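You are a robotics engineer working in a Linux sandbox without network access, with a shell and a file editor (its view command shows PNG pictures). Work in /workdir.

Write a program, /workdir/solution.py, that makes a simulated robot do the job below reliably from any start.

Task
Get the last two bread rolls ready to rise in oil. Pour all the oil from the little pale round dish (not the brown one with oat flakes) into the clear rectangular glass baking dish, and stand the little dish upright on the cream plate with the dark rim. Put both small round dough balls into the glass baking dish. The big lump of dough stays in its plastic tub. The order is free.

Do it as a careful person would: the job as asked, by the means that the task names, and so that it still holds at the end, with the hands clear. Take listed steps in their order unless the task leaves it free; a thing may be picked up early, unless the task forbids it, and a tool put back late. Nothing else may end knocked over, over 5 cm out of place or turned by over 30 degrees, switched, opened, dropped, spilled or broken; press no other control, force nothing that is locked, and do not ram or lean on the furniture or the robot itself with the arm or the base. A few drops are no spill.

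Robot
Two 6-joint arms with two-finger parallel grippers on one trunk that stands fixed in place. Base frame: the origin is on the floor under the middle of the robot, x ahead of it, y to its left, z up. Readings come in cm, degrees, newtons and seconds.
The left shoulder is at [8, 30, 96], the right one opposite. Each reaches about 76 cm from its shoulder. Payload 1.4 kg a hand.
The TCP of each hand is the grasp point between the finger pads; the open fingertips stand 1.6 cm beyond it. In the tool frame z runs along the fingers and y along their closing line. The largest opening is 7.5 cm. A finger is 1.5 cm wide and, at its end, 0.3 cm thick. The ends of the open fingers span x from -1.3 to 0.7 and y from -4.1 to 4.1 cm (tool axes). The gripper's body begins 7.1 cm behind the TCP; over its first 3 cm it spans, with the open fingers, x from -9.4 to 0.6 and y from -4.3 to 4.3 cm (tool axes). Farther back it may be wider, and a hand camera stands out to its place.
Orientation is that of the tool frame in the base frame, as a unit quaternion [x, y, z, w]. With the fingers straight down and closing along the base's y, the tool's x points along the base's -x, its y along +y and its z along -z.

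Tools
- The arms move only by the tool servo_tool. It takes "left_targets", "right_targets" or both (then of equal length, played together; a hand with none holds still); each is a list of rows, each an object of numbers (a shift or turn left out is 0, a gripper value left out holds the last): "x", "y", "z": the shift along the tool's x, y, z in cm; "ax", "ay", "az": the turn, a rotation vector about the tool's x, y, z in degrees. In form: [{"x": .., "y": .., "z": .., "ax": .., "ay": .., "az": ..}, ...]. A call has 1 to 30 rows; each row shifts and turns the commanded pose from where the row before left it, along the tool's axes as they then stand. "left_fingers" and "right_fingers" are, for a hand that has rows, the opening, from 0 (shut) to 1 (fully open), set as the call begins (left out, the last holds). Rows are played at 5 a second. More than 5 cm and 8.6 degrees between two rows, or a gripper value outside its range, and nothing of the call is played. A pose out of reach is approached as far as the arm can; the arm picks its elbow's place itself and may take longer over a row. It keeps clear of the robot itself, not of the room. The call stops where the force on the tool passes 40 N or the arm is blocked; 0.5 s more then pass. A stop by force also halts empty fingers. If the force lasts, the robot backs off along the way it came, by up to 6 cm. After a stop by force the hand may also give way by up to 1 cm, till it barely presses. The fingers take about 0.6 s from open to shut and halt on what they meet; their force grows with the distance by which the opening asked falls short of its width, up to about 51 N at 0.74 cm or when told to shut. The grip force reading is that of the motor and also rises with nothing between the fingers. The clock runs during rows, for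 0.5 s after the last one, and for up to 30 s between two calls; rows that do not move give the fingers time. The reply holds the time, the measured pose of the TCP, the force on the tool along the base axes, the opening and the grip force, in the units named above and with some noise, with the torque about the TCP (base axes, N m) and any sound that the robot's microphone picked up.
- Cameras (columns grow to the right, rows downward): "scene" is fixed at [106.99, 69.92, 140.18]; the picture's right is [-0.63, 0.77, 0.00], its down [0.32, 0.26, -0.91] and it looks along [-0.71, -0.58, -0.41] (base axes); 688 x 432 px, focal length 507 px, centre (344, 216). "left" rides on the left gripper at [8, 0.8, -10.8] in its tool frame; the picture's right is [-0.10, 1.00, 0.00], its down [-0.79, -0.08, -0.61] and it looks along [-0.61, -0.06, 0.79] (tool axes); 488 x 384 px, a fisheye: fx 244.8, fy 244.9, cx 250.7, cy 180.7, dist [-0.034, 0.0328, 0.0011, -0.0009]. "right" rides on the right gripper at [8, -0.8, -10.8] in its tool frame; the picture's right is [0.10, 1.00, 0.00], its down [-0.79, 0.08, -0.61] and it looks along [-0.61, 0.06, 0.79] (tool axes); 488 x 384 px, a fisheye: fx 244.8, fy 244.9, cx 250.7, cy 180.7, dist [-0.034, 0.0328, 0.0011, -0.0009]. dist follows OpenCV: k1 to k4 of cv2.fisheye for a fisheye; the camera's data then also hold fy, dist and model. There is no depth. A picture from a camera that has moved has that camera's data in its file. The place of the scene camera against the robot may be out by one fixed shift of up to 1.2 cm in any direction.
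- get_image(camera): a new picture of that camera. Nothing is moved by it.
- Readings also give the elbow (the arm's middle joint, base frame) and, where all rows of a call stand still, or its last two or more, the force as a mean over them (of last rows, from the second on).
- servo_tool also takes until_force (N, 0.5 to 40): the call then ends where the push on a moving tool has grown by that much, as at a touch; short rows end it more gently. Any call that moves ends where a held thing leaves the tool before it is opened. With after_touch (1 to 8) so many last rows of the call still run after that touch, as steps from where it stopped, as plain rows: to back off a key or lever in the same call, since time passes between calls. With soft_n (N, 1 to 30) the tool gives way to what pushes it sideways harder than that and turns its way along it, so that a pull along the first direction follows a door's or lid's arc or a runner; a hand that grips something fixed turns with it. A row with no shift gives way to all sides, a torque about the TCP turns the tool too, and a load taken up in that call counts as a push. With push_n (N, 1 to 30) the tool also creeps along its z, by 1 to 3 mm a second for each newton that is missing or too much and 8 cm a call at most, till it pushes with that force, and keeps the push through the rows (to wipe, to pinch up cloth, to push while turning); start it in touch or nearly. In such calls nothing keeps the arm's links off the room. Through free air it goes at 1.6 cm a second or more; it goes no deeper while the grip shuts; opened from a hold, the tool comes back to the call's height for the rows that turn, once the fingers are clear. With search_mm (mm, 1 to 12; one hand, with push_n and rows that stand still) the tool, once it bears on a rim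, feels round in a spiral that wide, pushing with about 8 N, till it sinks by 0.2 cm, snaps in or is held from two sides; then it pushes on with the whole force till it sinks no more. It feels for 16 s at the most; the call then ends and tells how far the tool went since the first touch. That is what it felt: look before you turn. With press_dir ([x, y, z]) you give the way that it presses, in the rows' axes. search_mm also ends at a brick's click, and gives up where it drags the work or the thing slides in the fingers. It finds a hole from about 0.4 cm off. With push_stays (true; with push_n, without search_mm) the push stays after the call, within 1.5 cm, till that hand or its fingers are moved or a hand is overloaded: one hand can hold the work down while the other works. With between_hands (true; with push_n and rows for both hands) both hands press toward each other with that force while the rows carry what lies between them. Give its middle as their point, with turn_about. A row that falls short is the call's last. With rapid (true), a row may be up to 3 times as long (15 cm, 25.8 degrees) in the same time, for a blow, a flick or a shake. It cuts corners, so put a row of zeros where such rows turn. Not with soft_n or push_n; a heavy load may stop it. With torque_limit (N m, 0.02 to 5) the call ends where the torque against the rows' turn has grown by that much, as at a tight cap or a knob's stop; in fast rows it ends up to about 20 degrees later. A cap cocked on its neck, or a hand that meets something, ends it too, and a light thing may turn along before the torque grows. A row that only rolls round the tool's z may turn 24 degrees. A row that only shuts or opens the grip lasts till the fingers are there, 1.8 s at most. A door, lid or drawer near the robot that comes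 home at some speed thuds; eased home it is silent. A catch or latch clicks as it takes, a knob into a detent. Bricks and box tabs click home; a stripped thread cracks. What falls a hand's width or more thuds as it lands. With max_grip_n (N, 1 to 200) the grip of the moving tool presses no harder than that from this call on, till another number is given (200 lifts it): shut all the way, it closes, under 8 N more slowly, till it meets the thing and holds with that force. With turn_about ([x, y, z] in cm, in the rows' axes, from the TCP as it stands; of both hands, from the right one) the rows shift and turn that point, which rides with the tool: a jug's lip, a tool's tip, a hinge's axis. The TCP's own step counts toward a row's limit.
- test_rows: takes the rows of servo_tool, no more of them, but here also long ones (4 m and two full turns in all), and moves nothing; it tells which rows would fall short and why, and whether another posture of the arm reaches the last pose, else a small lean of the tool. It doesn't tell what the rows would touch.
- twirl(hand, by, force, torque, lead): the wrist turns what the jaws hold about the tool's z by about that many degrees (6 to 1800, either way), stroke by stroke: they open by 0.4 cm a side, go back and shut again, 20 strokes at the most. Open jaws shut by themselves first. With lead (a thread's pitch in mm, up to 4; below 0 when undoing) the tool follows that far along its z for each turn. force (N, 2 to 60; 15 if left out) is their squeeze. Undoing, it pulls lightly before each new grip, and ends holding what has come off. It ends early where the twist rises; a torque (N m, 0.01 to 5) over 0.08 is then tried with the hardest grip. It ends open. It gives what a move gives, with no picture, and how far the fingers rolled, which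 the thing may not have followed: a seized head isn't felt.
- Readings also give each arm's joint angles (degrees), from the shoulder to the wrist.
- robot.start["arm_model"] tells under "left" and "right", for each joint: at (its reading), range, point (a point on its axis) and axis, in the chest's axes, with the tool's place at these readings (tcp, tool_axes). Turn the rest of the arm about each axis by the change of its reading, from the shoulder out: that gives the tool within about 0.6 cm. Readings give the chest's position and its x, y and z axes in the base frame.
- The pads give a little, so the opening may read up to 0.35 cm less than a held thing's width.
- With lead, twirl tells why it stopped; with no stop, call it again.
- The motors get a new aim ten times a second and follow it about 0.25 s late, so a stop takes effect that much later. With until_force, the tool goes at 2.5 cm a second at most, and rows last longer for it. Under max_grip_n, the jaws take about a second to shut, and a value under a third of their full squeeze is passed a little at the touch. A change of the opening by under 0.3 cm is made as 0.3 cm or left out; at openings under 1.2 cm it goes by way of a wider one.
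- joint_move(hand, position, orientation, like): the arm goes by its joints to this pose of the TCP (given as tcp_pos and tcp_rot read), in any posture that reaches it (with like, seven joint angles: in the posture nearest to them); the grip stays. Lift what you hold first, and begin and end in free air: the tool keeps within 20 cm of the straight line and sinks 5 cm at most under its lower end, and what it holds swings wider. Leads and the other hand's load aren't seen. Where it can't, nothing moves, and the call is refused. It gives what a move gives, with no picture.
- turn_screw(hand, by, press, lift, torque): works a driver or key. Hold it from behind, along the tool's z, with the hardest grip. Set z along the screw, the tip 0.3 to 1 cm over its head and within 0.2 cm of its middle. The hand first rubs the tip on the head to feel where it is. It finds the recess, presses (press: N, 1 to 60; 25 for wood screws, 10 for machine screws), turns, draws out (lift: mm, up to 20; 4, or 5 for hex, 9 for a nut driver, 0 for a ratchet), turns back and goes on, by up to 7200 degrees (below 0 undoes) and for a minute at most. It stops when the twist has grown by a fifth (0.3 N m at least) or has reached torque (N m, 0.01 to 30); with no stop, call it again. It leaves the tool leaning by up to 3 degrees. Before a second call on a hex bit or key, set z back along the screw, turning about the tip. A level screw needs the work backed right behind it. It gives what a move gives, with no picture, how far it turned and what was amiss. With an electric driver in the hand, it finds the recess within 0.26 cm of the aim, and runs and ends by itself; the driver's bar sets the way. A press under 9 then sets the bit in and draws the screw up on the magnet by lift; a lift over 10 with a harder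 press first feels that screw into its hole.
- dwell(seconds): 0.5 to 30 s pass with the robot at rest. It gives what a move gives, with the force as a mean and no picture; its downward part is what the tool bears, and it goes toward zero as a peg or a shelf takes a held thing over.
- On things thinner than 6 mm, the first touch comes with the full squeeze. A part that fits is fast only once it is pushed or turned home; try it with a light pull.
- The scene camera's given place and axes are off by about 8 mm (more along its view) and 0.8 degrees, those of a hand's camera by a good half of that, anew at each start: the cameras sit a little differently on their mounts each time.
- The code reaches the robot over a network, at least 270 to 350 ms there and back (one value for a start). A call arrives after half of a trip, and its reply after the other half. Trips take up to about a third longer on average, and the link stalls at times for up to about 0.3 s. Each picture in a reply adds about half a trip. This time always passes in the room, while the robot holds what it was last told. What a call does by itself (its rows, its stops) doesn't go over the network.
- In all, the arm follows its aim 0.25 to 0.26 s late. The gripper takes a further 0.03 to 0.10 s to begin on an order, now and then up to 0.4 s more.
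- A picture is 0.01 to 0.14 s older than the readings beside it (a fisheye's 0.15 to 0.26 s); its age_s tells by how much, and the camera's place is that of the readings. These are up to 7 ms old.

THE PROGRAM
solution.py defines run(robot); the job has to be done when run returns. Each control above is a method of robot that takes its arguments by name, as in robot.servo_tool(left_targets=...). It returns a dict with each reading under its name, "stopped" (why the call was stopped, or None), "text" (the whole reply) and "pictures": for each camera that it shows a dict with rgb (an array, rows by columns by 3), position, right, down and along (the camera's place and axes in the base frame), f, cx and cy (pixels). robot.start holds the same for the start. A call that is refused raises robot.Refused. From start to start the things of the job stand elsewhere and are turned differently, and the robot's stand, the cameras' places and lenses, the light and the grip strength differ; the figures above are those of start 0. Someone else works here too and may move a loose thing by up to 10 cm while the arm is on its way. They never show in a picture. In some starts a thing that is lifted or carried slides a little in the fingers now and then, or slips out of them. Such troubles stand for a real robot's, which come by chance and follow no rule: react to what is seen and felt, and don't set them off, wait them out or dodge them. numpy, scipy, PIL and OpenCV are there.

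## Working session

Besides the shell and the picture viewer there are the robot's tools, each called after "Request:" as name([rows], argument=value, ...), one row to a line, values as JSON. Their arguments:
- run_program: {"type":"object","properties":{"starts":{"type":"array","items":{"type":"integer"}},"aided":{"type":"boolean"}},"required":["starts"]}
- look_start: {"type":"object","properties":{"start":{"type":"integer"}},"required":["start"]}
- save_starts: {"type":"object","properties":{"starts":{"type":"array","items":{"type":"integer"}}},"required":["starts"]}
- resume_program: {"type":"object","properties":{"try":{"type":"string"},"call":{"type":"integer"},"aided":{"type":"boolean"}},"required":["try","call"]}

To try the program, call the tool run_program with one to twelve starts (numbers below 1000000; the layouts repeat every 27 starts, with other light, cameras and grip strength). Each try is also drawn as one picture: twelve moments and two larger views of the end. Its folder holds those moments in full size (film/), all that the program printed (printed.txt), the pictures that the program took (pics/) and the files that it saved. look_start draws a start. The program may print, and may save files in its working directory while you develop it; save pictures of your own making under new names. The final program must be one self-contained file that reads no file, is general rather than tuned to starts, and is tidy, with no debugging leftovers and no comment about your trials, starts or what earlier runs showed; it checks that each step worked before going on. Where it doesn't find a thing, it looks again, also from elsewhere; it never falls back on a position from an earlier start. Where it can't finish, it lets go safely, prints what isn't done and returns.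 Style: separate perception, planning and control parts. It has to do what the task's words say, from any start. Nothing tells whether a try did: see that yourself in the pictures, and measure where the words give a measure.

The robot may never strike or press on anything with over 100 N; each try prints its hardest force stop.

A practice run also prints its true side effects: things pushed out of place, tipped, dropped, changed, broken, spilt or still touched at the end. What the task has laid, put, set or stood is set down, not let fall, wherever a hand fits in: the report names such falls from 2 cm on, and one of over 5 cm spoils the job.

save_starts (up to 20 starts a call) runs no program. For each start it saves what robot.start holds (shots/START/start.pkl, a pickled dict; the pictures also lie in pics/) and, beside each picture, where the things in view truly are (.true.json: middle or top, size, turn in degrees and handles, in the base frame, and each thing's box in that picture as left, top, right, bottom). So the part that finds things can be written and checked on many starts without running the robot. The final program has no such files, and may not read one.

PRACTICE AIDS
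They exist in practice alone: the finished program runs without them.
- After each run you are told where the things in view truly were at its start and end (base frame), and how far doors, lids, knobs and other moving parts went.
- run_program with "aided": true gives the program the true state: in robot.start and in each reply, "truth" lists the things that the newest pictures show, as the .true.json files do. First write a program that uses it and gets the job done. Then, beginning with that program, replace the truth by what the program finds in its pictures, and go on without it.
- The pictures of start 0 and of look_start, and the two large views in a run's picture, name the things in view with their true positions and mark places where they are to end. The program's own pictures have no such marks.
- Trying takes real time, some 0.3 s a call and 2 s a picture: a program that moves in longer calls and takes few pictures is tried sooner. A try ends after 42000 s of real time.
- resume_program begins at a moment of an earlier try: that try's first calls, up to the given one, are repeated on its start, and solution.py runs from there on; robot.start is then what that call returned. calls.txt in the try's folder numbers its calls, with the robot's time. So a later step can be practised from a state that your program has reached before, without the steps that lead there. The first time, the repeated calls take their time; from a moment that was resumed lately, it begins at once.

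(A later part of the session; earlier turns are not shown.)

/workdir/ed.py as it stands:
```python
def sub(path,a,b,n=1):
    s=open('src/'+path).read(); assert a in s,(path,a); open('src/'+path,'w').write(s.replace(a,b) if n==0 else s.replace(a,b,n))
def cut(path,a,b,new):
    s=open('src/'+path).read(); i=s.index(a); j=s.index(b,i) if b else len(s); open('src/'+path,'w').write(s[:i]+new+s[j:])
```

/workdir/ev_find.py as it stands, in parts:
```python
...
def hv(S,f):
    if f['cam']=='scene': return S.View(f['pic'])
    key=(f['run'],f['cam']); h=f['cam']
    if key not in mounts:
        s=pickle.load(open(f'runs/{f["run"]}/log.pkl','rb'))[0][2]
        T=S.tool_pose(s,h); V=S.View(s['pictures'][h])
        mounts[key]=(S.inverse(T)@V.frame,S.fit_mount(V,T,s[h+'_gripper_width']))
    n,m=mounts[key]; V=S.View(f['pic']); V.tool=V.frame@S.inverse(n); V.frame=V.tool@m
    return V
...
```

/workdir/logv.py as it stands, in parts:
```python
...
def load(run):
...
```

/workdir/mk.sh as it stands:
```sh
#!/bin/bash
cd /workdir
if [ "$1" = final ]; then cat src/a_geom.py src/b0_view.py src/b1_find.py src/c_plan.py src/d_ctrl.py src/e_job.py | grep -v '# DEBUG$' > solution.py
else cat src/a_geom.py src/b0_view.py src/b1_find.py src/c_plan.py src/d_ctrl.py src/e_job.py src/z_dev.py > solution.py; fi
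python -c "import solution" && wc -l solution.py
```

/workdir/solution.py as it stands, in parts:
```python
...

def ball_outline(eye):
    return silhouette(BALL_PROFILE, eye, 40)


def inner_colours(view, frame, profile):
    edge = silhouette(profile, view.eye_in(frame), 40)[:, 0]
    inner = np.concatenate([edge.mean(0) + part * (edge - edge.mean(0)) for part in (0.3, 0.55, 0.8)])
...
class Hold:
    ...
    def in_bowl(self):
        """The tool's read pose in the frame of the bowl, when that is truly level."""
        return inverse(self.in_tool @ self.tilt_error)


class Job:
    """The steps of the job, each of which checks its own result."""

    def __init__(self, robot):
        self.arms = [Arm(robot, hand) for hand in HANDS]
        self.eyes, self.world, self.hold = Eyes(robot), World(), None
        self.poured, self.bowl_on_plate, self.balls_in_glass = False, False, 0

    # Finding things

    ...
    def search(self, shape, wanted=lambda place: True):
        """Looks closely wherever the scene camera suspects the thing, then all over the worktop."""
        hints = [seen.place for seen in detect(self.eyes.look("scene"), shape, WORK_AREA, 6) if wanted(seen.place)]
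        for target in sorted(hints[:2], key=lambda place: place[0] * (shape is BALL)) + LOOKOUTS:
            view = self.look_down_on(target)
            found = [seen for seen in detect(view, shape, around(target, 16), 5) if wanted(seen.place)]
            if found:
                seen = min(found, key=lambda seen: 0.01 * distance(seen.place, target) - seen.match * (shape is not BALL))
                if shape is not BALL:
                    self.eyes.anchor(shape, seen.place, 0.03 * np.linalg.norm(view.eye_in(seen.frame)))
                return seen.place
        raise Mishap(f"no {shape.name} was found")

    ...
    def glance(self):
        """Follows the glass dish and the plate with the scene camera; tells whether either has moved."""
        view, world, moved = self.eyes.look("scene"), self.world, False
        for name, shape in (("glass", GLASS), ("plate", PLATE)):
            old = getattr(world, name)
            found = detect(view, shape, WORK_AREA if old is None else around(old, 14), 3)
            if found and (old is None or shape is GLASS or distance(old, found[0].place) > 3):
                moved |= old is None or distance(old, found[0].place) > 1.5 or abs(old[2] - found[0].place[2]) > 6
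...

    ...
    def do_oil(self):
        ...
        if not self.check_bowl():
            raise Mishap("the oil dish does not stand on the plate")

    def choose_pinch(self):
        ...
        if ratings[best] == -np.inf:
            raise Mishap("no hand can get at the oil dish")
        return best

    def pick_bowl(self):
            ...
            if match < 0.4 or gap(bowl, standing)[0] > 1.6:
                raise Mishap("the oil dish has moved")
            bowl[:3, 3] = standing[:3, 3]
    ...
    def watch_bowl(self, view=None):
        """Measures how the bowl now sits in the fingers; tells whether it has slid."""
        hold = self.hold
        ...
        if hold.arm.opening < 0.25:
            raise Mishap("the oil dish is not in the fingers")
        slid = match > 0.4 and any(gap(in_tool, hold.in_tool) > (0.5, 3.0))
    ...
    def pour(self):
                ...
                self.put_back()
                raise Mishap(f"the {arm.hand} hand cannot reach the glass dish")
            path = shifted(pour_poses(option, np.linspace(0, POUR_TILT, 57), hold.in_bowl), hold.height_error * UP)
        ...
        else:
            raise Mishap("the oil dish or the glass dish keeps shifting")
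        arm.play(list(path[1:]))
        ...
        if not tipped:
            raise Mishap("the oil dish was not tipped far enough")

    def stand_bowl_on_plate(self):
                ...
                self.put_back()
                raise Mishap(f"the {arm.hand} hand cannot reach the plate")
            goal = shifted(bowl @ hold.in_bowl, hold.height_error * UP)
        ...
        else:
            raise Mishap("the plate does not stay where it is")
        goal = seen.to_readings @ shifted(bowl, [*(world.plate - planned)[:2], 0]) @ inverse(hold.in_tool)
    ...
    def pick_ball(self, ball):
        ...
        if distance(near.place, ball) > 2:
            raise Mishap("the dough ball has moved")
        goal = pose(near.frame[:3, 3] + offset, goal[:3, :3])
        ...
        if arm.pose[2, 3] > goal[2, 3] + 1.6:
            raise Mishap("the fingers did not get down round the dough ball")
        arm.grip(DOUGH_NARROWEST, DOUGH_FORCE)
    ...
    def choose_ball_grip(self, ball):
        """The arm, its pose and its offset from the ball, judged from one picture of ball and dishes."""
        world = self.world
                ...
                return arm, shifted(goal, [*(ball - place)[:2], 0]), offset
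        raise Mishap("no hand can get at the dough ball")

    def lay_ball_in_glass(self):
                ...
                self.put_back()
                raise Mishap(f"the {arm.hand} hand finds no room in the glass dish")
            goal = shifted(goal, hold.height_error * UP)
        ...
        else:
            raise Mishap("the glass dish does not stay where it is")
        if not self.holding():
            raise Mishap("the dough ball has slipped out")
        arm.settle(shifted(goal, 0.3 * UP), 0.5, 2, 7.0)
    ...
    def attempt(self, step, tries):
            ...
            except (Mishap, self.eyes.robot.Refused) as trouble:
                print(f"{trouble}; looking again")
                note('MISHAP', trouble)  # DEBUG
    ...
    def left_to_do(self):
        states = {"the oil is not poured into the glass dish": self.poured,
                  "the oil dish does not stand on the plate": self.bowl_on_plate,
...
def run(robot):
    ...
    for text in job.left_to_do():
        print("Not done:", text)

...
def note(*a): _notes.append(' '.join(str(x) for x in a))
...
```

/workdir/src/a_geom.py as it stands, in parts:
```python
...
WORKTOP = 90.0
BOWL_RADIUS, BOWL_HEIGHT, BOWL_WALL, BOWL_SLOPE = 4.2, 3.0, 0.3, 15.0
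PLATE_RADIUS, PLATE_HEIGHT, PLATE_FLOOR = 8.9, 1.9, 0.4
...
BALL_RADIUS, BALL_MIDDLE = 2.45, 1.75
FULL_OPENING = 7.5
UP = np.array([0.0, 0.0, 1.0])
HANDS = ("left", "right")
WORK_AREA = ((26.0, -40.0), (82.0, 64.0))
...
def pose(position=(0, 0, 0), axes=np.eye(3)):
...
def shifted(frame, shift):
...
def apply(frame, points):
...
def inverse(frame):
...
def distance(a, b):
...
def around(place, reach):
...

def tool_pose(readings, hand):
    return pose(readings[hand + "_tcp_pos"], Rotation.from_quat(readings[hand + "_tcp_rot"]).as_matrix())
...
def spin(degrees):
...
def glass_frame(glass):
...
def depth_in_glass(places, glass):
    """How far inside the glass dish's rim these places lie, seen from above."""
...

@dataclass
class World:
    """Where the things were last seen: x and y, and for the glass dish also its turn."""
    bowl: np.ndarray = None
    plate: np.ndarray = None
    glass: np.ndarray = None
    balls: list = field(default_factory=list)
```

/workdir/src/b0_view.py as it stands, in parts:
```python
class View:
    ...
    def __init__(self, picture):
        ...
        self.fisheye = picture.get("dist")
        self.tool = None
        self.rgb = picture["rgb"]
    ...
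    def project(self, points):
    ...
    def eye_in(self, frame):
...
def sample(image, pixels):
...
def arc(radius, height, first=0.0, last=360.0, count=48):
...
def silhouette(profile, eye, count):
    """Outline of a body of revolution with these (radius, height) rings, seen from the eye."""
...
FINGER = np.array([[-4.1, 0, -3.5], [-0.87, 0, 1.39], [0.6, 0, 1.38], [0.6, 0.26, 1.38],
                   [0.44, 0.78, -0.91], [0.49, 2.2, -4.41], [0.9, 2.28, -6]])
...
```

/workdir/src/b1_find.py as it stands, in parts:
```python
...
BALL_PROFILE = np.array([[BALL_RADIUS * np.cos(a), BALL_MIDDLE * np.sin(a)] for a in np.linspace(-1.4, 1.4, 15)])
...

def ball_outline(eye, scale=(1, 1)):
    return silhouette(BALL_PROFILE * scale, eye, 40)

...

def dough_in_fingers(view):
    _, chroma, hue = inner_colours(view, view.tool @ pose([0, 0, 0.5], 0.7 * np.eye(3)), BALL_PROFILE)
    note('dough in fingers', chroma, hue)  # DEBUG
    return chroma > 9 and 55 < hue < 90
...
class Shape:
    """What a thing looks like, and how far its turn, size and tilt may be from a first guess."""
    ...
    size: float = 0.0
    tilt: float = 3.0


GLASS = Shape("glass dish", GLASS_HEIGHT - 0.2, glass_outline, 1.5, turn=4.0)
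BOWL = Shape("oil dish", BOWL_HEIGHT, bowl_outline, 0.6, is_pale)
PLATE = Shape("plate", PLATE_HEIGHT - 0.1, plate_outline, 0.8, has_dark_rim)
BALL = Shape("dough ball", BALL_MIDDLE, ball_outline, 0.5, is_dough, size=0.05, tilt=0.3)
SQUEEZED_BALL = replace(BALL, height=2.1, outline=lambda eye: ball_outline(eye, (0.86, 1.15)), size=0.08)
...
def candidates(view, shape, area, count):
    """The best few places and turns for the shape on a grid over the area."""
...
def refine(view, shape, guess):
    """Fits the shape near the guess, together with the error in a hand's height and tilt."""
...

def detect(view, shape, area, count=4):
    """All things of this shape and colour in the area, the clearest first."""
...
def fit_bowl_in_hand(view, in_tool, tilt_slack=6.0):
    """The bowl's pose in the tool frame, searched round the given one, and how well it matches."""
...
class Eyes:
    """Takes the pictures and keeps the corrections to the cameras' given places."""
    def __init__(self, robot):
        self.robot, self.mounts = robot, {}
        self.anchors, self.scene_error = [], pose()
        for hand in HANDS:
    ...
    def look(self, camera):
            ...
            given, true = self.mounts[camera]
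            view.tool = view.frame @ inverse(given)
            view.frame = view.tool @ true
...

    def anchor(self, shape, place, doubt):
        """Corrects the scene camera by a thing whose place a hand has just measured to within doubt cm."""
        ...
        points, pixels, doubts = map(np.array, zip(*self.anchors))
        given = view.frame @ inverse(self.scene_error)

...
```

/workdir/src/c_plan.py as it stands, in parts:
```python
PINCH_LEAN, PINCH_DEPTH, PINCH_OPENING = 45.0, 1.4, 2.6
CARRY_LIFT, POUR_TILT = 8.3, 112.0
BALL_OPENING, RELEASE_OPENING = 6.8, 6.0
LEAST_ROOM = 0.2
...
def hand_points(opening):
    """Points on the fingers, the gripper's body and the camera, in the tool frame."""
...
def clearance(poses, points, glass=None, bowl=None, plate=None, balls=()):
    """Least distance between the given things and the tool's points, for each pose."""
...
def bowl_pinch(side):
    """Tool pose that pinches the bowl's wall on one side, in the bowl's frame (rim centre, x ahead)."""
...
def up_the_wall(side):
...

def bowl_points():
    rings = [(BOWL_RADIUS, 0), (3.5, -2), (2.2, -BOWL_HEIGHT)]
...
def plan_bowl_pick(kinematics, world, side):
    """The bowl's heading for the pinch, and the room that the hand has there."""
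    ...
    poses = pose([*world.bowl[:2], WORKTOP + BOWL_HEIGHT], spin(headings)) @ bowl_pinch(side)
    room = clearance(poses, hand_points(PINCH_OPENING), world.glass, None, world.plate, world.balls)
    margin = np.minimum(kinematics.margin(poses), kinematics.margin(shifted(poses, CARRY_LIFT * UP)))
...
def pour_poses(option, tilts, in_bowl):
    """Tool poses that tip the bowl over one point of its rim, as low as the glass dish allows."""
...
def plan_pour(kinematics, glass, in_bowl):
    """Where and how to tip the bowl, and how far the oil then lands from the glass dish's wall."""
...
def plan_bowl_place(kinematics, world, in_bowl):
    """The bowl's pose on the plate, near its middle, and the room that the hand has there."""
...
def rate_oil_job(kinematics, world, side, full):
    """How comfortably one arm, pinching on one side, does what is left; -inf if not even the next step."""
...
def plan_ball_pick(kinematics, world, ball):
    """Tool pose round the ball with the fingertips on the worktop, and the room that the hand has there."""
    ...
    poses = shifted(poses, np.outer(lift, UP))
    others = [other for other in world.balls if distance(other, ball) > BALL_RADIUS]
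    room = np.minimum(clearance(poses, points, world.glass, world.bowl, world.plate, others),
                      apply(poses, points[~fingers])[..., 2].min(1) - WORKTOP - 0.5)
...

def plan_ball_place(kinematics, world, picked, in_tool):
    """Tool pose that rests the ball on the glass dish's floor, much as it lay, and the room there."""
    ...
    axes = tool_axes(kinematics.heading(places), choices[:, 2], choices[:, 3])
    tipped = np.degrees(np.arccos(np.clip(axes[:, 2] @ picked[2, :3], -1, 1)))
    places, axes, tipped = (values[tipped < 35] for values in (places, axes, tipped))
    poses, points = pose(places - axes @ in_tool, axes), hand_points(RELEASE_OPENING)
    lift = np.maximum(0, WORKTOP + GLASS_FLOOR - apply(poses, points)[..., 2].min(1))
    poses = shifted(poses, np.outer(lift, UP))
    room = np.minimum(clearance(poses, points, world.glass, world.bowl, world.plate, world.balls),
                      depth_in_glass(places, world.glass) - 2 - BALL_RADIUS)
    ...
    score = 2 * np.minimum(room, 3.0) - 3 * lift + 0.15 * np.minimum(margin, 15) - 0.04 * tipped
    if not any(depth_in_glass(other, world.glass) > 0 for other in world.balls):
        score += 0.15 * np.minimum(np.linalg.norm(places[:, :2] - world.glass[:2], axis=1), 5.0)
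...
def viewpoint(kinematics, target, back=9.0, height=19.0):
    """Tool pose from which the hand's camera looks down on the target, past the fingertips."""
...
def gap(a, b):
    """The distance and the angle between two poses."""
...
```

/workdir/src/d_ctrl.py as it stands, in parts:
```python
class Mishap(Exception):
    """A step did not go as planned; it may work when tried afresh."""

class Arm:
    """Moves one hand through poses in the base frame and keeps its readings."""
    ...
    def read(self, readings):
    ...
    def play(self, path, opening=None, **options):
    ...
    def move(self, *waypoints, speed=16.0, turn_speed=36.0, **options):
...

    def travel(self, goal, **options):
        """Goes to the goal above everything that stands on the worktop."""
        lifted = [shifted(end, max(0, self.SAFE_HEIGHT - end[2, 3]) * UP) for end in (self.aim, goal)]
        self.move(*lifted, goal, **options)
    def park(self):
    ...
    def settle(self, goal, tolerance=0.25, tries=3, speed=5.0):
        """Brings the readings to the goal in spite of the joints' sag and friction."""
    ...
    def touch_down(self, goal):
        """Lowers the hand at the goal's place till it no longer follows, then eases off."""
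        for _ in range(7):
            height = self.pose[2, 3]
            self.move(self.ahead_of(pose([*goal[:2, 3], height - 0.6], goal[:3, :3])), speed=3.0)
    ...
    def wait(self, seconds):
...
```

View /workdir/v/a.png

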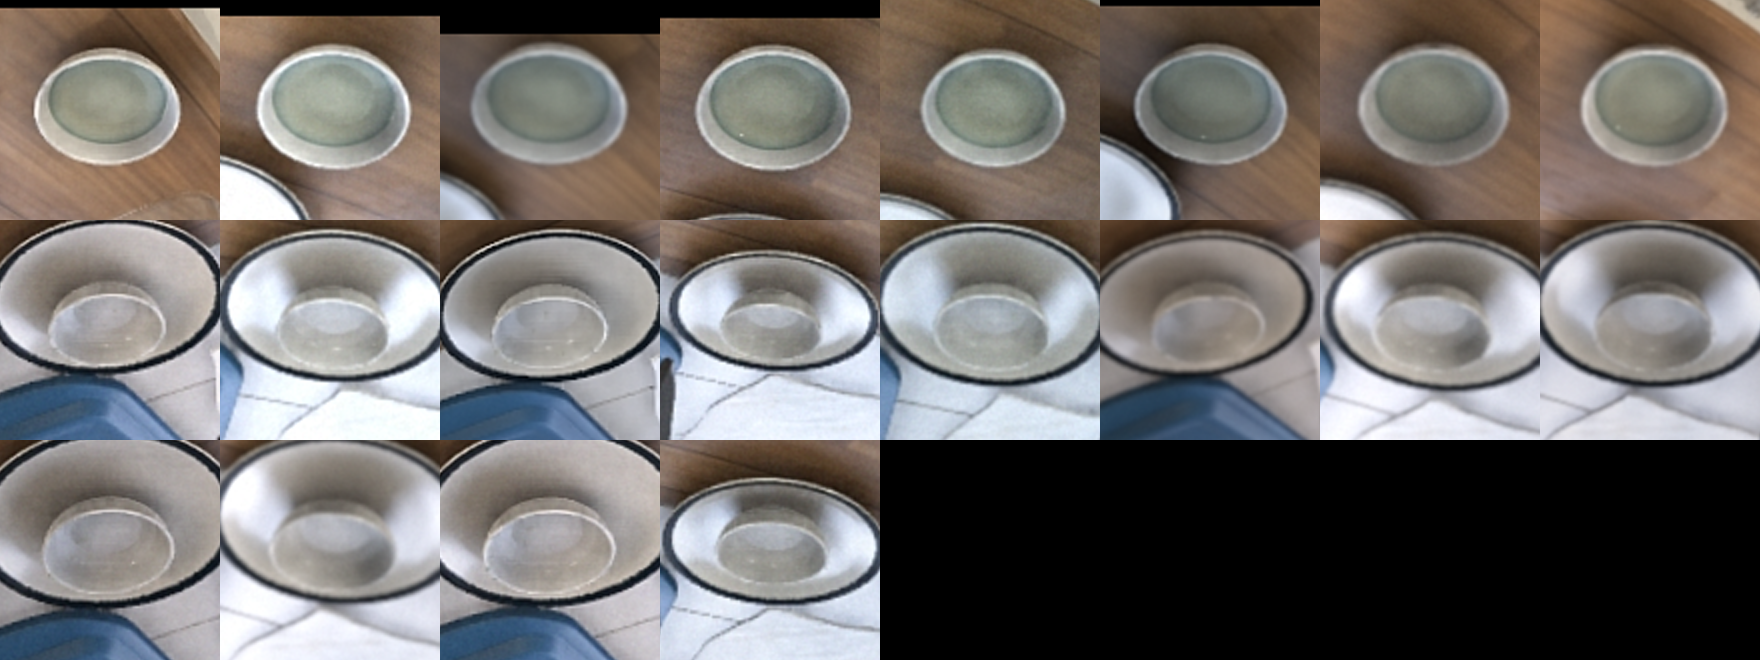

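```bash
cd /workdir && python - <<'E'
from ed import *
# ---------- geometry
cut('a_geom.py','@dataclass\nclass World',None,'''@dataclass
class World:
    """Where the things were last seen: x and y, and for the glass dish also its turn."""
    bowl: np.ndarray = None
    plate: np.ndarray = None
    glass: np.ndarray = None
    loose_balls: list = field(default_factory=list)
    laid_balls: list = field(default_factory=list)

    @property
    def balls(self):
        return self.loose_balls + [apply(glass_frame(self.glass), [place])[0] for place in self.laid_balls]

    def in_glass(self, place):
        return depth_in_glass(place, self.glass) > -1.0

    def add_laid_ball(self, place):
        """Keeps a ball's place in the glass dish's own frame, as it moves with the dish."""
        local = apply(inverse(glass_frame(self.glass)), [[*place[:2], WORKTOP]])[0]
        self.laid_balls = [other for other in self.laid_balls if distance(other, local) > 2 * BALL_RADIUS] + [local]
''')
# ---------- perception
sub('b1_find.py','''def dough_in_fingers(view):''','''def has_oil(view, frame):
    """Whether the bowl's floor looks greener than the top of its far wall."""
    eye = view.eye_in(frame)
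    away = np.degrees(np.arctan2(-eye[1], -eye[0]))
    patches = np.concatenate([arc(radius, -2.2, count=12) for radius in (0.4, 0.8, 1.2)]), arc(3.8, -0.45, away - 70, away + 70)
    floor, wall = (np.median(sample(view.lab, view.project(apply(frame, patch[:, 0]))), 0) for patch in patches)
    note('oil tint', floor[1] - wall[1] * floor[0] / wall[0])  # DEBUG
    return floor[1] - wall[1] * floor[0] / wall[0] < -2.2


def dough_in_fingers(view):''')
sub('b1_find.py','''    tilt: float = 3.0

''','''    tilt: float = 3.0
    dented: object = None

''')
cut('b1_find.py','BALL = Shape(','\n\n\n@dataclass\nclass Sighting','''BALL = Shape("dough ball", BALL_MIDDLE, ball_outline, 0.5, is_dough, size=0.05, tilt=0.3, dented=squeezed_ball_outline)
GOOD_MATCH, FAINT_MATCH = 0.48, 0.37''')
sub('b1_find.py','''def ball_outline(eye, scale=(1, 1)):
    return silhouette(BALL_PROFILE * scale, eye, 40)''','''def ball_outline(eye):
    return silhouette(BALL_PROFILE, eye, 40)


def squeezed_ball_outline(eye):
    return silhouette(BALL_PROFILE * [0.86, 1.15], eye, 40)''')
cut('b1_find.py','def detect(','    note(','''def best_fit(view, shape, guess):
    sighting = refine(view, shape, guess)
    if shape.dented and sighting.match < 0.7:
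        dented = refine(view, replace(shape, outline=shape.dented), guess)
        if dented.match > sighting.match + 0.04:
            return dented
    return sighting


def detect(view, shape, area, count=4, least_match=GOOD_MATCH):
    """All things of this shape and colour in the area, the clearest first."""
    found = []
    sightings = [best_fit(view, shape, guess) for guess in candidates(view, shape, area, count)]
    for sighting in sorted(sightings, key=lambda sighting: -sighting.match):
        new = all(distance(sighting.place, other.place) > 4 for other in found)
        if new and sighting.match > least_match and shape.coloured(view, sighting.frame):
            found.append(sighting)
''')
sub('b1_find.py','''        self.anchors, self.scene_error = [], pose()''','''        self.anchors, self.scene_error = {}, pose()''')
cut('b1_find.py','    def anchor(','        given = view.frame','''    def anchor(self, shape, sighting, hand_view):
        """Corrects the scene camera by a thing whose place a hand's camera has just measured."""
        view, place = self.look("scene"), sighting.place
        found = detect(view, shape, around(place, 7), 2)
        if not found or sighting.match < 0.7:
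            return
        seen = min(found, key=lambda other: distance(other.place, place)).frame[:3, 3]
        doubt = 0.03 * np.linalg.norm(hand_view.eye_in(sighting.frame))
        doubt_px = doubt * view.focal[0] / np.linalg.norm(seen - view.frame[:3, 3])
        self.anchors[shape, hand_view.hand] = [*place[:2], WORKTOP + shape.height], view.project(seen), [doubt_px]
        points, pixels, doubts = map(np.array, zip(*self.anchors.values()))
''')
sub('b1_find.py','''            view.tool = view.frame @ inverse(given)''','''            view.hand, view.tool = camera, view.frame @ inverse(given)''')
sub('b0_view.py','self.tool = None','self.hand = self.tool = None')
# ---------- control
sub('d_ctrl.py','''    def travel(self, goal, **options):
        """Goes to the goal above everything that stands on the worktop."""
        lifted = [shifted(end, max(0, self.SAFE_HEIGHT - end[2, 3]) * UP) for end in (self.aim, goal)]''','''    def travel(self, goal, height=SAFE_HEIGHT, **options):
        """Goes to the goal above everything that stands on the worktop."""
        lifted = [shifted(end, max(0, height - end[2, 3]) * UP) for end in (self.aim, goal)]''')
sub('d_ctrl.py','''class Arm:''','''class NotFound(Mishap):
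    """A thing is nowhere to be seen on the worktop."""


class Arm:''')
E
cat > src/e_job.py <<'E'


LOOKOUTS = [(42, -10), (46, 42), (48, 16), (64, -12), (64, 42), (66, 14), (46, -30), (52, 56)]
DOUGH_FORCE, DOUGH_NARROWEST = 1.0, 3.4


@dataclass
class Hold:
    """A thing in the fingers: who holds it, how, and where it stood, in that arm's readings."""
    arm: Arm
    shape: Shape
    origin: np.ndarray
    in_tool: np.ndarray
    tilt_error: np.ndarray = field(default_factory=pose)

    @property
    def height_error(self):
        return self.origin[2, 3] - WORKTOP - self.shape.height

    @property
    def in_bowl(self):
        """The tool's read pose in the frame of the bowl, when that is truly level."""
        return inverse(self.in_tool @ self.tilt_error)


class Job:
    """The steps of the job, each of which checks its own result."""

    def __init__(self, robot):
        self.arms = [Arm(robot, hand) for hand in HANDS]
        self.eyes, self.world, self.hold = Eyes(robot), World(), None
        self.poured, self.bowl_on_plate, self.regrips = False, False, 0
        self.balls_in_glass, self.ball_astray = 0, False

    # Finding things

    def use(self, arm):
        for other in self.arms:
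            if other is not arm:
                other.park()
        return arm

    def look_down_on(self, target, **stand_off):
        arm = self.use(min(self.arms, key=lambda arm: distance(arm.kinematics.base, target)))
        arm.travel(viewpoint(arm.kinematics, target, **stand_off), opening=FULL_OPENING, max_grip_n=200.0)
        return self.eyes.look(arm.hand)

    def search(self, shape):
        """Looks closely wherever the scene camera suspects the thing, then all over the worktop."""
        def wanted(seen):
            return in_work_area(seen.place) and not (shape is BALL and self.world.in_glass(seen.place))

        hints = [seen.place for seen in detect(self.eyes.look("scene"), shape, WORK_AREA, 8) if wanted(seen)]
        for target in sorted(hints[:2], key=lambda place: place[0] * (shape is BALL)) + LOOKOUTS:
            view = self.look_down_on(target)
            found = list(filter(wanted, detect(view, shape, around(target, 16), 5)))
            if found:
                seen = min(found, key=lambda seen: 0.02 * distance(seen.place, target) - seen.match)
                if shape is not BALL:
                    self.eyes.anchor(shape, seen, view)
                return seen.place
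        raise NotFound(f"no {shape.name} was found")

    def spot(self, view, shape, place):
        """Finds the thing again from close by, where it was or up to a hand's length from there."""
        found = (detect(view, shape, around(place, 4), 3) or detect(view, shape, around(place, 13), 5)
                 or detect(view, shape, around(place, 2), 2, FAINT_MATCH))
        return min(found, key=lambda seen: 0.05 * distance(seen.place, place) - seen.match, default=None)

    def glance(self):
        """Follows the glass dish and the plate with the scene camera; tells whether either has moved."""
        view, world, moved = self.eyes.look("scene"), self.world, False
        for name, shape, least_shift in (("glass", GLASS, 1.5), ("plate", PLATE, 3.0)):
            old = getattr(world, name)
            for seen in detect(view, shape, WORK_AREA if old is None else around(old, 14), 3)[:1]:
                changed = old is None or distance(old, seen.place) > least_shift or abs(old[2] - seen.place[2]) > 6
                moved |= changed
                if changed or shape is GLASS:
                    setattr(world, name, seen.place)
        return moved

    def take_stock(self):
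        """Brings the places of the glass dish, the plate and the loose balls up to date."""
        world = self.world
        self.glance()
        for target in ((54, 20), (54, 6), (54, 34), (64, 20), (44, 20)):
            if world.glass is None:
                found = detect(self.look_down_on(target, back=20.0, height=27.0), GLASS, around(target, 16))
                world.glass = found[0].place if found else None
        if world.glass is None:
            raise NotFound("no glass dish was found")
        balls = detect(self.eyes.look("scene"), BALL, WORK_AREA, 8, 0.55)
        world.loose_balls = [seen.place for seen in balls if not world.in_glass(seen.place)]

    # The oil

    def do_oil(self):
        world = self.world
        while not (self.poured and self.bowl_on_plate):
            if self.hold is None:
                world.plate = self.search(PLATE)
                world.bowl = self.search(BOWL)
                self.take_stock()
                if self.poured and distance(world.bowl, world.plate) < PLATE_RADIUS and self.check_bowl():
                    return
                self.pick_bowl()
            if not self.poured:
                self.pour()
            self.stand_bowl_on_plate()
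            if not self.check_bowl():
                raise Mishap("the oil dish does not stand empty on the plate")

    def choose_pinch(self):
        ratings = {(arm, side): rate_oil_job(arm.kinematics, self.world, side, not self.poured) + 0.1 * (side == arm.side)
                   for arm in self.arms for side in (-1, 1)}
        note('ratings', {(arm.hand, side): round(float(value), 1) for (arm, side), value in ratings.items()})  # DEBUG
        best = max(ratings, key=ratings.get)
        if ratings[best] == -np.inf:
            raise Mishap("no hand can get at the oil dish")
        return best

    def hover_over_bowl(self):
        """Brings a hand over the bowl's wall; gives the arm, the side, and the bowl's pose as that arm reads it."""
        world = self.world
        for _ in range(4):
            (arm, side), planned = self.choose_pinch(), world.bowl
            level = spin(plan_bowl_pick(arm.kinematics, world, side)[0])
            pinch = pose([*planned[:2], WORKTOP + BOWL_HEIGHT], level) @ bowl_pinch(side)
            self.use(arm).travel(shifted(pinch, 6.0 * level @ up_the_wall(side)), opening=PINCH_OPENING, max_grip_n=200.0)
            view = self.eyes.look(arm.hand)
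            seen = self.spot(view, BOWL, planned)
            if seen is None:
                break
            world.bowl = seen.place
            self.eyes.anchor(BOWL, seen, view)
            if not self.glance() and distance(planned, world.bowl) < 2.5:
                return arm, side, level, seen.to_readings @ pose([*world.bowl[:2], WORKTOP + BOWL_HEIGHT], level)
        raise Mishap("the oil dish is not where it was")

    def pick_bowl(self):
        arm, side, level, bowl = self.hover_over_bowl()
        pinch, wall = bowl_pinch(side), level @ up_the_wall(side)
        for height, tilt_slack in ((3.0, 2.0), (0.0, 4.0)):
            arm.settle(shifted(bowl @ pinch, height * wall))
            view = self.eyes.look(arm.hand)
            in_tool, match = fit_bowl_in_hand(view, inverse(view.tool) @ bowl, tilt_slack)
            standing = view.tool @ in_tool
            if match < 0.4 or gap(bowl, standing)[0] > 1.6:
                raise Mishap("the oil dish has moved")
            bowl[:3, 3] = standing[:3, 3]
        arm.settle(bowl @ pinch, tries=2)
        self.bowl_on_plate = False
        self.hold = Hold(arm, BOWL, standing, inverse(arm.pose) @ standing, pose(axes=standing[:3, :3].T @ level))
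        arm.grip(0.0, rows=4)
        for lift in (2.0, CARRY_LIFT):
            self.watch_bowl()
            arm.settle(pose(bowl[:3, 3] + lift * UP, level) @ self.hold.in_bowl, 0.8, 2)
        self.watch_bowl()

    def watch_bowl(self, view=None):
        """Measures how the bowl now sits in the fingers; tells whether it has slid."""
        hold = self.hold
        in_tool, match = fit_bowl_in_hand(view or self.eyes.look(hold.arm.hand), hold.in_tool)
        note('depth %.2f' % pinch_depth(in_tool))  # DEBUG
        if hold.arm.opening < 0.12 and (match < 0.5 or pinch_depth(in_tool) < 0):
            self.hold = None
            raise Mishap("the oil dish is not in the fingers")
        slid = match > 0.4 and any(gap(in_tool, hold.in_tool) > (0.5, 3.0))
        if slid:
            hold.in_tool = in_tool
        return slid

    def pour(self):
        hold, arm = self.hold, self.hold.arm
        self.glance()
        for _ in range(5):
            option, room = plan_pour(arm.kinematics, self.world.glass, hold.in_bowl)
            note('pour', option, room)  # DEBUG
            if room < 3:
                self.give_up_hold(f"the {arm.hand} hand cannot reach the glass dish")
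            if arm.opening < 0.4 and pinch_depth(hold.in_tool) < 0.6 and self.regrips < 2:
                self.regrips += 1
                self.give_up_hold("the oil dish hangs by its very rim")
            path = shifted(pour_poses(option, np.linspace(0, POUR_TILT, 57), hold.in_bowl), hold.height_error * UP)
            arm.travel(path[0], path[0][2, 3], speed=10.0, turn_speed=25.0)
            if not self.watch_bowl() | self.glance():
                break
        else:
            raise Mishap("the oil dish or the glass dish keeps shifting")
        arm.play(list(path[1:]))
        arm.wait(3.0)
        self.watch_bowl()
        self.poured = (arm.pose @ hold.in_tool)[2, 2] < np.cos(np.radians(POUR_TILT - 17))
        arm.play([*path[-3::-3], path[0]])
        if not self.poured:
            raise Mishap("the oil dish was not tipped far enough")

    def stand_bowl_on_plate(self):
        hold, arm, world = self.hold, self.hold.arm, self.world
        self.watch_bowl()
        self.glance()
        for _ in range(5):
            planned = world.plate
            bowl, room = plan_bowl_place(arm.kinematics, world, hold.in_bowl)
            if room < LEAST_ROOM:
                self.give_up_hold(f"the {arm.hand} hand cannot reach the plate")
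            goal = shifted(bowl @ hold.in_bowl, hold.height_error * UP)
            arm.travel(shifted(goal, CARRY_LIFT * UP), goal[2, 3] + CARRY_LIFT)
            if self.glance():
                continue
            arm.move(shifted(goal, 4.0 * UP), speed=8.0)
            view = self.eyes.look(arm.hand)
            seen = self.spot(view, PLATE, planned)
            if seen is not None:
                world.plate = seen.place
            if not self.watch_bowl(view) | self.glance() and distance(planned, world.plate) < 2.5:
                break
        else:
            raise Mishap("the plate does not stay where it is")
        if seen is not None:
            goal = seen.to_readings @ shifted(bowl, [*(world.plate - planned)[:2], 0]) @ inverse(hold.in_tool)
        self.set_down(goal)

    def check_bowl(self):
        """Whether the bowl is seen to stand upright and empty on the floor of the plate."""
        world = self.world
        for back in (11.0, 4.0):
            view = self.look_down_on(world.plate, back=back)
            plates, bowls = (detect(view, shape, around(world.plate, 13), 4) for shape in (PLATE, BOWL))
            if plates and bowls and bowls[0].match > 0.55:
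                world.plate, world.bowl = plates[0].place, bowls[0].place
                self.bowl_on_plate = distance(plates[0].frame[:, 3], bowls[0].frame[:, 3]) < 4.0
                self.poured = not has_oil(view, bowls[0].frame)
                break
        return self.poured and self.bowl_on_plate

    # The dough

    def do_balls(self):
        while True:
            if self.hold is None:
                if self.ball_astray:
                    self.count_balls()
                if self.balls_in_glass >= 2:
                    return
                self.take_stock()
                self.pick_ball(self.search(BALL))
            self.lay_ball_in_glass()

    def count_balls(self):
        """Looks into the glass dish for a ball that was lost from sight."""
        world = self.world
        self.take_stock()
        for back in (9.0, 2.0):
            view = self.look_down_on(world.glass, back=back, height=22.0)
            places = [seen.place for seen in detect(view, BALL, around(world.glass, 17), 8) if world.in_glass(seen.place)]
            for place in places[:2]:
                world.add_laid_ball(place)
            self.balls_in_glass = max(self.balls_in_glass, len(places))
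            if self.balls_in_glass >= len(world.laid_balls):
                break
        self.ball_astray = False

    def choose_ball_grip(self, ball):
        """The arm, its pose and its offset from the ball, judged from one picture of ball and dishes."""
        world = self.world
        found = detect(self.eyes.look("scene"), BALL, around(ball, 4), 2)
        place = found[0].place if found and distance(found[0].place, ball) < 4 else ball
        world.loose_balls = [other for other in world.loose_balls if distance(other, place) > 4]
        for arm in sorted(self.arms, key=lambda arm: distance(arm.kinematics.base, ball)):
            goal, room = plan_ball_pick(arm.kinematics, world, place)
            if room > -0.5:
                offset = goal[:3, 3] - [*place[:2], WORKTOP + BALL_MIDDLE]
                return arm, shifted(goal, [*(ball - place)[:2], 0]), offset
        raise Mishap("no hand can get at the dough ball")

    def hover_over_ball(self, ball):
        """Brings an open hand over the ball; gives the arm, its pose in the ball's frame, and the sighting."""
        for _ in range(4):
            arm, goal, offset = self.choose_ball_grip(ball)
            self.use(arm).travel(shifted(goal, 8.5 * UP), opening=BALL_OPENING, max_grip_n=200.0)
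            seen = self.spot(self.eyes.look(arm.hand), BALL, ball)
            if seen is None or self.world.in_glass(seen.place):
                break
            planned, ball = ball, seen.place
            if not self.glance() and distance(planned, ball) < 3:
                return arm, pose(offset, goal[:3, :3]), seen
        raise Mishap("the dough ball is not where it was")

    def pick_ball(self, ball):
        arm, grip, seen = self.hover_over_ball(ball)
        arm.settle(shifted(grip, seen.frame[:3, 3] + 4.5 * UP), 0.5, 2, 10.0)
        near = self.spot(self.eyes.look(arm.hand), BALL, seen.place)
        if near is None or distance(near.place, seen.place) > 2.5:
            raise Mishap("the dough ball has moved")
        goal = shifted(grip, near.frame[:3, 3])
        arm.touch_down(goal)
        self.eyes.look(arm.hand)  # DEBUG
        if arm.pose[2, 3] > goal[2, 3] + 1.6:
            raise Mishap("the fingers did not get down round the dough ball")
        self.hold = Hold(arm, BALL, arm.pose @ inverse(grip), inverse(grip))
        arm.grip(DOUGH_NARROWEST, DOUGH_FORCE)
        self.eyes.look(arm.hand)  # DEBUG
        arm.move(shifted(arm.aim, 2.0 * UP), speed=3.0)

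    def lay_ball_in_glass(self):
        hold, arm, world = self.hold, self.hold.arm, self.world
        for _ in range(4):
            self.watch_ball()
            goal, room = plan_ball_place(arm.kinematics, world, hold.in_tool)
            if room < LEAST_ROOM:
                self.give_up_hold(f"the {arm.hand} hand finds no room in the glass dish")
            goal = shifted(goal, hold.height_error * UP)
            arm.travel(shifted(goal, 8.0 * UP), goal[2, 3] + 8.0, speed=12.0)
            if not self.glance():
                break
        else:
            raise Mishap("the glass dish does not stay where it is")
        self.watch_ball()
        arm.settle(shifted(goal, 0.3 * UP), 0.5, 2, 7.0)
        self.watch_ball()
        place = (goal @ hold.in_tool)[:3, 3]
        world.add_laid_ball(place)
        self.ball_astray = True
        self.release()
        seen = self.spot(self.eyes.look(arm.hand), BALL, place)
        if seen is not None and distance(seen.place, place) < 4:
            self.balls_in_glass, self.ball_astray = self.balls_in_glass + 1, False

    def watch_ball(self):
        if not dough_in_fingers(self.eyes.look(self.hold.arm.hand)) and self.hold.arm.opening < DOUGH_NARROWEST + 0.2:
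            self.hold, self.ball_astray = None, True
            raise Mishap("the dough ball has slipped out")

    # Letting go and starting afresh

    def release(self):
        hold, arm = self.hold, self.hold.arm
        arm.grip(PINCH_OPENING if hold.shape is BOWL else RELEASE_OPENING, rows=2)
        self.hold, away = None, UP
        if hold.shape is BOWL:
            away = (arm.pose @ hold.in_tool)[:3, :3] @ up_the_wall(np.sign(hold.in_bowl[1, 3]))
        arm.move(shifted(arm.aim, 4.0 * away), shifted(arm.aim, 4.0 * away + 3.0 * UP), speed=8.0)

    def set_down(self, goal):
        self.hold.arm.touch_down(goal)
        self.release()

    def put_back(self):
        arm, goal = self.hold.arm, self.hold.origin @ inverse(self.hold.in_tool)
        if distance(arm.pose[:, 3], goal[:, 3]) > 2.5:
            arm.travel(shifted(goal, 3.0 * UP), goal[2, 3] + CARRY_LIFT, speed=10.0, turn_speed=25.0)
        self.set_down(goal)

    def give_up_hold(self, reason):
        self.put_back()
        raise Mishap(reason)

    def recover(self):
        """Checks that a held thing is still there, or takes the empty hands out of the way."""
        if self.hold is None:
            for arm in self.arms:
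                arm.park()
        else:
            self.hold.arm.wait(0.5)
            self.watch_bowl() if self.hold.shape is BOWL else self.watch_ball()

    def attempt(self, step, patience):
        """Repeats the step till it works or the patience is used up; a fruitless search costs more of it."""
        while patience > 0:
            try:
                self.recover()
                return step()
            except (Mishap, self.eyes.robot.Refused) as trouble:
                print(f"{trouble}; looking again")
                note('MISHAP', trouble)  # DEBUG
                patience -= 4 if isinstance(trouble, NotFound) else 1

    def let_go(self):
        if self.hold is not None:
            self.put_back()
        self.recover()

    def left_to_do(self):
        states = {"the oil is not poured into the glass dish": self.poured,
                  "the oil dish does not stand on the plate": self.bowl_on_plate,
                  f"only {self.balls_in_glass} of the 2 dough balls are seen in the glass dish": self.balls_in_glass >= 2}
        return [text for text, done in states.items() if not done]


def run(robot):
    job = Job(robot)
    for step, patience in ((job.do_oil, 8), (job.do_balls, 12)):
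        job.attempt(step, patience)
        job.attempt(job.let_go, 3)
    for text in job.left_to_do():
        print("Not done:", text)
E
python - <<'E'
import os; os.chdir('/workdir')
from ed import *
sub('a_geom.py','def tool_pose(','''def in_work_area(place):
    return bool(np.all((place[:2] > WORK_AREA[0]) & (place[:2] < WORK_AREA[1])))


def tool_pose(''')
sub('c_plan.py','def bowl_points():','''def pinch_depth(in_tool):
    """How far the fingertips reach down past the rim of a bowl with this pose in the tool frame."""
    return -apply(inverse(in_tool), FINGER[1:3])[:, 2].min()


def bowl_points():''')
sub('c_plan.py','def plan_ball_place(kinematics, world, picked, in_tool):','def plan_ball_place(kinematics, world, in_tool):')
sub('c_plan.py','axes[:, 2] @ picked[2, :3]','axes[:, 2] @ in_tool[:3, 2]')
sub('c_plan.py','pose(places - axes @ in_tool, axes)','pose(places - axes @ in_tool[:3, 3], axes)')
sub('c_plan.py','''    if not any(depth_in_glass(other, world.glass) > 0 for other in world.balls):''','''    if not world.laid_balls:''')
sub('c_plan.py','''    others = [other for other in world.balls if distance(other, ball) > BALL_RADIUS]
''','')
sub('c_plan.py','world.bowl, world.plate, others),','world.bowl, world.plate, world.balls),')
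sub('d_ctrl.py','''        """Lowers the hand at the goal's place till it no longer follows, then eases off."""
''','''        """Lowers the hand at the goal's place till it no longer follows, then eases off."""
        self.settle(shifted(goal, 1.1 * UP), 0.5, 1)
''')
E
./mk.sh; python - <<'E'
import sys; sys.path.insert(0,'/workdir')
import solution as S, numpy as np
print(S.pinch_depth(S.inverse(S.bowl_pinch(1))))
E
```

```text
1286 solution.py
1.4006614410610476
```

```bash
cd /workdir && python - <<'E'
from ed import *
sub('a_geom.py','''        self.laid_balls = [other for other in self.laid_balls if distance(other, local) > 2 * BALL_RADIUS] + [local]
''','''        if all(distance(other, local) > 4.5 for other in self.laid_balls):
            self.laid_balls.append(local)
''')
cut('e_job.py','    def do_oil(self):','    def choose_pinch','''    def do_oil(self):
        world = self.world
        if self.hold is None:
            world.plate = self.search(PLATE)
            world.bowl = self.search(BOWL)
            self.take_stock()
            if self.poured and distance(world.bowl, world.plate) < PLATE_RADIUS and self.check_bowl():
                return
            self.pick_bowl()
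        if not self.poured:
            self.pour()
        self.stand_bowl_on_plate()
        if not self.check_bowl():
            raise Mishap("the oil dish is not seen standing empty on the plate")

''')
sub('c_plan.py','''    room = clearance(poses, hand_points(PINCH_OPENING), world.glass, None, world.plate, world.balls)''','''    plate = world.plate if distance(world.plate, world.bowl) > PLATE_RADIUS else None
    room = clearance(poses, hand_points(PINCH_OPENING), world.glass, None, plate, world.balls)''')
sub('e_job.py','''        self.set_down(goal)

    def check_bowl''','''        self.set_down(goal)
        world.bowl = world.plate

    def check_bowl''')
E
./mk.sh
cat > rs.py <<'E'
# rs.py RUNPREFIX : short summary of runs
import sys,glob,re,pickle,numpy as np
from data import tdict
for d in sorted(glob.glob(f'runs/{sys.argv[1]}*'),key=lambda s:(s[:8],int(s.split('start')[1]))):
    try: txt=open(d+'/dbg.txt').read().split('\n')
    except FileNotFoundError: continue
    L=pickle.load(open(d+'/log.pkl','rb'))
    t=[o['time_s'] for n,k,o in L if 'time_s' in o][-1]
    carry=[];depth=[]
    for l in txt:
        m=re.search(r'oil d \[(.*?)\]( tilt (\d+))?',l)
        if m and 'watch_bowl' in l: carry.append('%.1f/%s'%(float(m[1].split(',')[2]),m[3] or 0))
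        if l.startswith('depth'): depth.append(l[6:])
    print(d[5:],'t=%.0f'%t,'| bowl z/tilt',' '.join(carry),'| depth',' '.join(depth))
    print('    ',' '.join(l[:60] for l in txt if l.startswith(('oil tint','pour '))),'| dough',' '.join('%.0f/%.0f'%tuple(map(float,l.split()[3:5])) for l in txt if l.startswith('dough in')))
    for l in txt:
        if l.startswith(('MISHAP','Traceback')) or 'heard' in l: print('     !',l[:60] if 'heard' not in l else l[:14]+l[l.index('heard'):])
E
```

```text
1288 solution.py
```

Request:
run_program(starts=[3,17,22,5,8,11], aided=true)

```text
start 3: the program ran to its end; ended at 256 s after 140 calls; force stops 0; side effects: none; picture: runs/014_start3/film.png
truly, at the start (base frame, cm): oil dish middle [36.1, -14.0, 91.5], turned 47.0 degrees; glass baking dish middle [46.2, 20.5, 92.7], turned 177.0 degrees; side plate middle [57.0, -5.0, 90.9], turned -90.0 degrees; dough ball middle [55.9, 41.1, 91.5]; glass dish top [46.2, 20.5, 90.5], turned 177.0 degrees; dough ball middle [43.0, 40.9, 91.5]; right bench cupboard drawer middle [55.0, -30.0, 77.9], slid to 0.0 (shut 0.0, open 47.5); middle bench cupboard drawer middle [55.0, 30.0, 77.9], slid to 0.0 (shut 0.0, open 47.5)
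truly, at the end (base frame, cm): oil dish middle [57.1, -5.5, 91.9], turned 91.0 degrees; glass baking dish middle [46.2, 20.5, 92.7], turned 177.0 degrees; side plate middle [57.0, -5.0, 90.9], turned -90.0 degrees; dough ball middle [47.9, 21.1, 92.1]; glass dish top [46.2, 20.5, 90.5], turned 177.0 degrees; dough ball middle [38.0, 21.4, 92.1]
truly, parts that move: right bench cupboard drawer slides from 0 (shut) to 475 (open) mm: 0 at the start, 0 to 0 on the way, 0 at the end; middle bench cupboard drawer slides from 0 (shut) to 475 (open) mm: 0 at the start, 0 to 0 on the way, 0 at the end; kitchen scale tare button slides from 0 (shut) to 2 (open) mm: -0 at the start, -0 to -0 on the way, -0 at the end
stopped in row 1 (left hand): the held thing left the tool; the commanded pose is now the measured one; looking again
the dough ball is not where it was; looking again

start 17: the program ran to its end; ended at 219 s after 122 calls; force stops 0; side effects: none; picture: runs/014_start17/film.png
truly, at the start (base frame, cm): oil dish middle [53.9, -15.5, 91.5], turned 51.0 degrees; glass baking dish middle [63.8, 17.9, 92.7], turned 172.0 degrees; side plate middle [72.0, -10.0, 90.9], turned -90.0 degrees; dough ball middle [70.9, 36.1, 91.5]; glass dish top [63.8, 17.9, 90.5], turned 172.0 degrees; dough ball middle [58.0, 35.9, 91.5]; right bench cupboard drawer middle [70.0, -35.0, 77.9], slid to 0.0 (shut 0.0, open 47.5); middle bench cupboard drawer middle [70.0, 25.0, 77.9], slid to 0.0 (shut 0.0, open 47.5)
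truly, at the end (base frame, cm): oil dish middle [69.8, -11.0, 91.9], turned 38.0 degrees; glass baking dish middle [63.8, 17.9, 92.7], turned 172.0 degrees; side plate middle [72.0, -10.0, 90.9], turned -90.0 degrees; dough ball middle [55.3, 19.5, 92.1]; glass dish top [63.8, 17.9, 90.5], turned 172.0 degrees; dough ball middle [69.0, 17.3, 92.1]
truly, parts that move: right bench cupboard drawer slides from 0 (shut) to 475 (open) mm: 0 at the start, 0 to 0 on the way, 0 at the end; middle bench cupboard drawer slides from 0 (shut) to 475 (open) mm: 0 at the start, 0 to 0 on the way, 0 at the end; kitchen scale tare button slides from 0 (shut) to 2 (open) mm: -0 at the start, -0 to -0 on the way, -0 at the end
stopped in row 3 (left hand): the held thing left the tool; the commanded pose is now the measured one; looking again

start 22: the program ran to its end; ended at 244 s after 132 calls; force stops 0; side effects: none; picture: runs/014_start22/film.png
truly, at the start (base frame, cm): oil dish middle [44.1, -7.0, 91.5], turned 20.0 degrees; glass baking dish middle [50.3, 23.2, 92.7], turned 4.0 degrees; side plate middle [62.0, -5.0, 90.9], turned -90.0 degrees; dough ball middle [60.9, 41.1, 91.5]; glass dish top [50.3, 23.2, 90.5], turned 4.0 degrees; dough ball middle [48.0, 40.9, 91.5]; right bench cupboard drawer middle [60.0, -30.0, 77.9], slid to 0.0 (shut 0.0, open 47.5)
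truly, at the end (base frame, cm): oil dish middle [60.8, -4.2, 91.9], turned 53.0 degrees; glass baking dish middle [50.3, 23.2, 92.7], turned 4.0 degrees; side plate middle [62.0, -5.0, 90.9], turned -90.0 degrees; dough ball middle [58.2, 24.4, 92.1]; glass dish top [50.3, 23.2, 90.5], turned 4.0 degrees; dough ball middle [42.6, 22.4, 92.1]
truly, parts that move: right bench cupboard drawer slides from 0 (shut) to 475 (open) mm: 0 at the start, 0 to 0 on the way, 0 at the end; middle bench cupboard drawer slides from 0 (shut) to 475 (open) mm: 0 at the start, 0 to 0 on the way, 0 at the end; kitchen scale tare button slides from 0 (shut) to 2 (open) mm: -0 at the start, -0 to -0 on the way, -0 at the end

start 5: the program ran to its end; ended at 291 s after 162 calls; force stops 0; side effects: none; picture: runs/014_start5/film.png
truly, at the start (base frame, cm): oil dish middle [46.4, -0.9, 91.5], turned 14.0 degrees; glass baking dish middle [51.8, 26.5, 92.7], turned -166.0 degrees; side plate middle [62.0, 0.0, 90.9], turned -90.0 degrees; dough ball middle [60.9, 46.1, 91.5]; glass dish top [51.8, 26.5, 90.5], turned -166.0 degrees; dough ball middle [48.0, 45.9, 91.5]; right bench cupboard drawer middle [60.0, -25.0, 77.9], slid to 0.0 (shut 0.0, open 47.5)
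truly, at the end (base frame, cm): oil dish middle [61.9, 0.0, 91.9], turned -9.0 degrees; glass baking dish middle [51.8, 26.5, 92.7], turned -166.0 degrees; side plate middle [62.0, 0.0, 90.9], turned -90.0 degrees; dough ball middle [54.7, 26.9, 92.1]; glass dish top [51.8, 26.5, 90.5], turned -166.0 degrees; dough ball middle [44.5, 24.0, 92.1]
truly, parts that move: right bench cupboard drawer slides from 0 (shut) to 475 (open) mm: 0 at the start, 0 to 0 on the way, 0 at the end; middle bench cupboard drawer slides from 0 (shut) to 475 (open) mm: 0 at the start, 0 to 0 on the way, 0 at the end; kitchen scale tare button slides from 0 (shut) to 2 (open) mm: -0 at the start, -0 to -0 on the way, -0 at the end
stopped in row 3 (left hand): the held thing left the tool; the commanded pose is now the measured one; looking again
stopped in row 5 (left hand): the held thing left the tool; the commanded pose is now the measured one; looking again
the dough ball has slipped out; looking again

start 8: the program ran to its end; ended at 301 s after 154 calls; force stops 0; side effects: none; picture: runs/014_start8/film.png
truly, at the start (base frame, cm): oil dish middle [40.2, -10.6, 91.5], turned 158.0 degrees; glass baking dish middle [51.0, 25.0, 92.7], turned 0.0 degrees; side plate middle [57.0, 0.0, 90.9], turned -90.0 degrees; dough ball middle [55.9, 46.1, 91.5]; glass dish top [51.0, 25.0, 90.5], turned 0.0 degrees; dough ball middle [43.0, 45.9, 91.5]; middle bench cupboard drawer middle [55.0, 35.0, 77.9], slid to 0.0 (shut 0.0, open 47.5)
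truly, at the end (base frame, cm): oil dish middle [57.5, 0.0, 91.9], turned -167.0 degrees; glass baking dish middle [51.0, 25.0, 92.7], turned 0.0 degrees; side plate middle [57.0, 0.0, 90.9], turned -90.0 degrees; dough ball middle [56.9, 25.6, 92.1]; glass dish top [51.0, 25.0, 90.5], turned 0.0 degrees; dough ball middle [44.2, 24.8, 92.1]; middle bench cupboard drawer middle [55.0, 35.0, 77.9], slid to 0.0 (shut 0.0, open 47.5)
truly, parts that move: middle bench cupboard drawer slides from 0 (shut) to 475 (open) mm: 0 at the start, 0 to 0 on the way, 0 at the end; right bench cupboard drawer slides from 0 (shut) to 475 (open) mm: 0 at the start, 0 to 0 on the way, 0 at the end; kitchen scale tare button slides from 0 (shut) to 2 (open) mm: -0 at the start, -0 to -0 on the way, -0 at the end
the left hand cannot reach the glass dish; looking again

start 11: the program ran to its end; ended at 313 s after 167 calls; force stops 0; side effects: none; picture: runs/014_start11/film.png
truly, at the start (base frame, cm): oil dish middle [40.1, -11.2, 91.5], turned -37.0 degrees; glass baking dish middle [56.0, 20.0, 92.7], turned 0.0 degrees; side plate middle [62.0, -5.0, 90.9], turned -90.0 degrees; dough ball middle [60.9, 41.1, 91.5]; glass dish top [56.0, 20.0, 90.5], turned 0.0 degrees; dough ball middle [48.0, 40.9, 91.5]; right bench cupboard drawer middle [60.0, -30.0, 77.9], slid to 0.0 (shut 0.0, open 47.5); middle bench cupboard drawer middle [60.0, 30.0, 77.9], slid to 0.0 (shut 0.0, open 47.5)
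truly, at the end (base frame, cm): oil dish middle [61.1, -4.5, 91.9], turned -11.0 degrees; glass baking dish middle [56.0, 20.0, 92.7], turned 0.0 degrees; side plate middle [62.0, -5.0, 90.9], turned -90.0 degrees; dough ball middle [58.8, 20.3, 92.1]; glass dish top [56.0, 20.0, 90.5], turned 0.0 degrees; dough ball middle [48.7, 20.0, 92.1]
truly, parts that move: right bench cupboard drawer slides from 0 (shut) to 475 (open) mm: 0 at the start, 0 to 0 on the way, 0 at the end; middle bench cupboard drawer slides from 0 (shut) to 475 (open) mm: 0 at the start, 0 to 0 on the way, 0 at the end; kitchen scale tare button slides from 0 (shut) to 2 (open) mm: -0 at the start, -0 to -0 on the way, -0 at the end
the oil dish hangs by its very rim; looking again
stopped in row 1 (left hand): the held thing left the tool; the commanded pose is now the measured one; looking again
```

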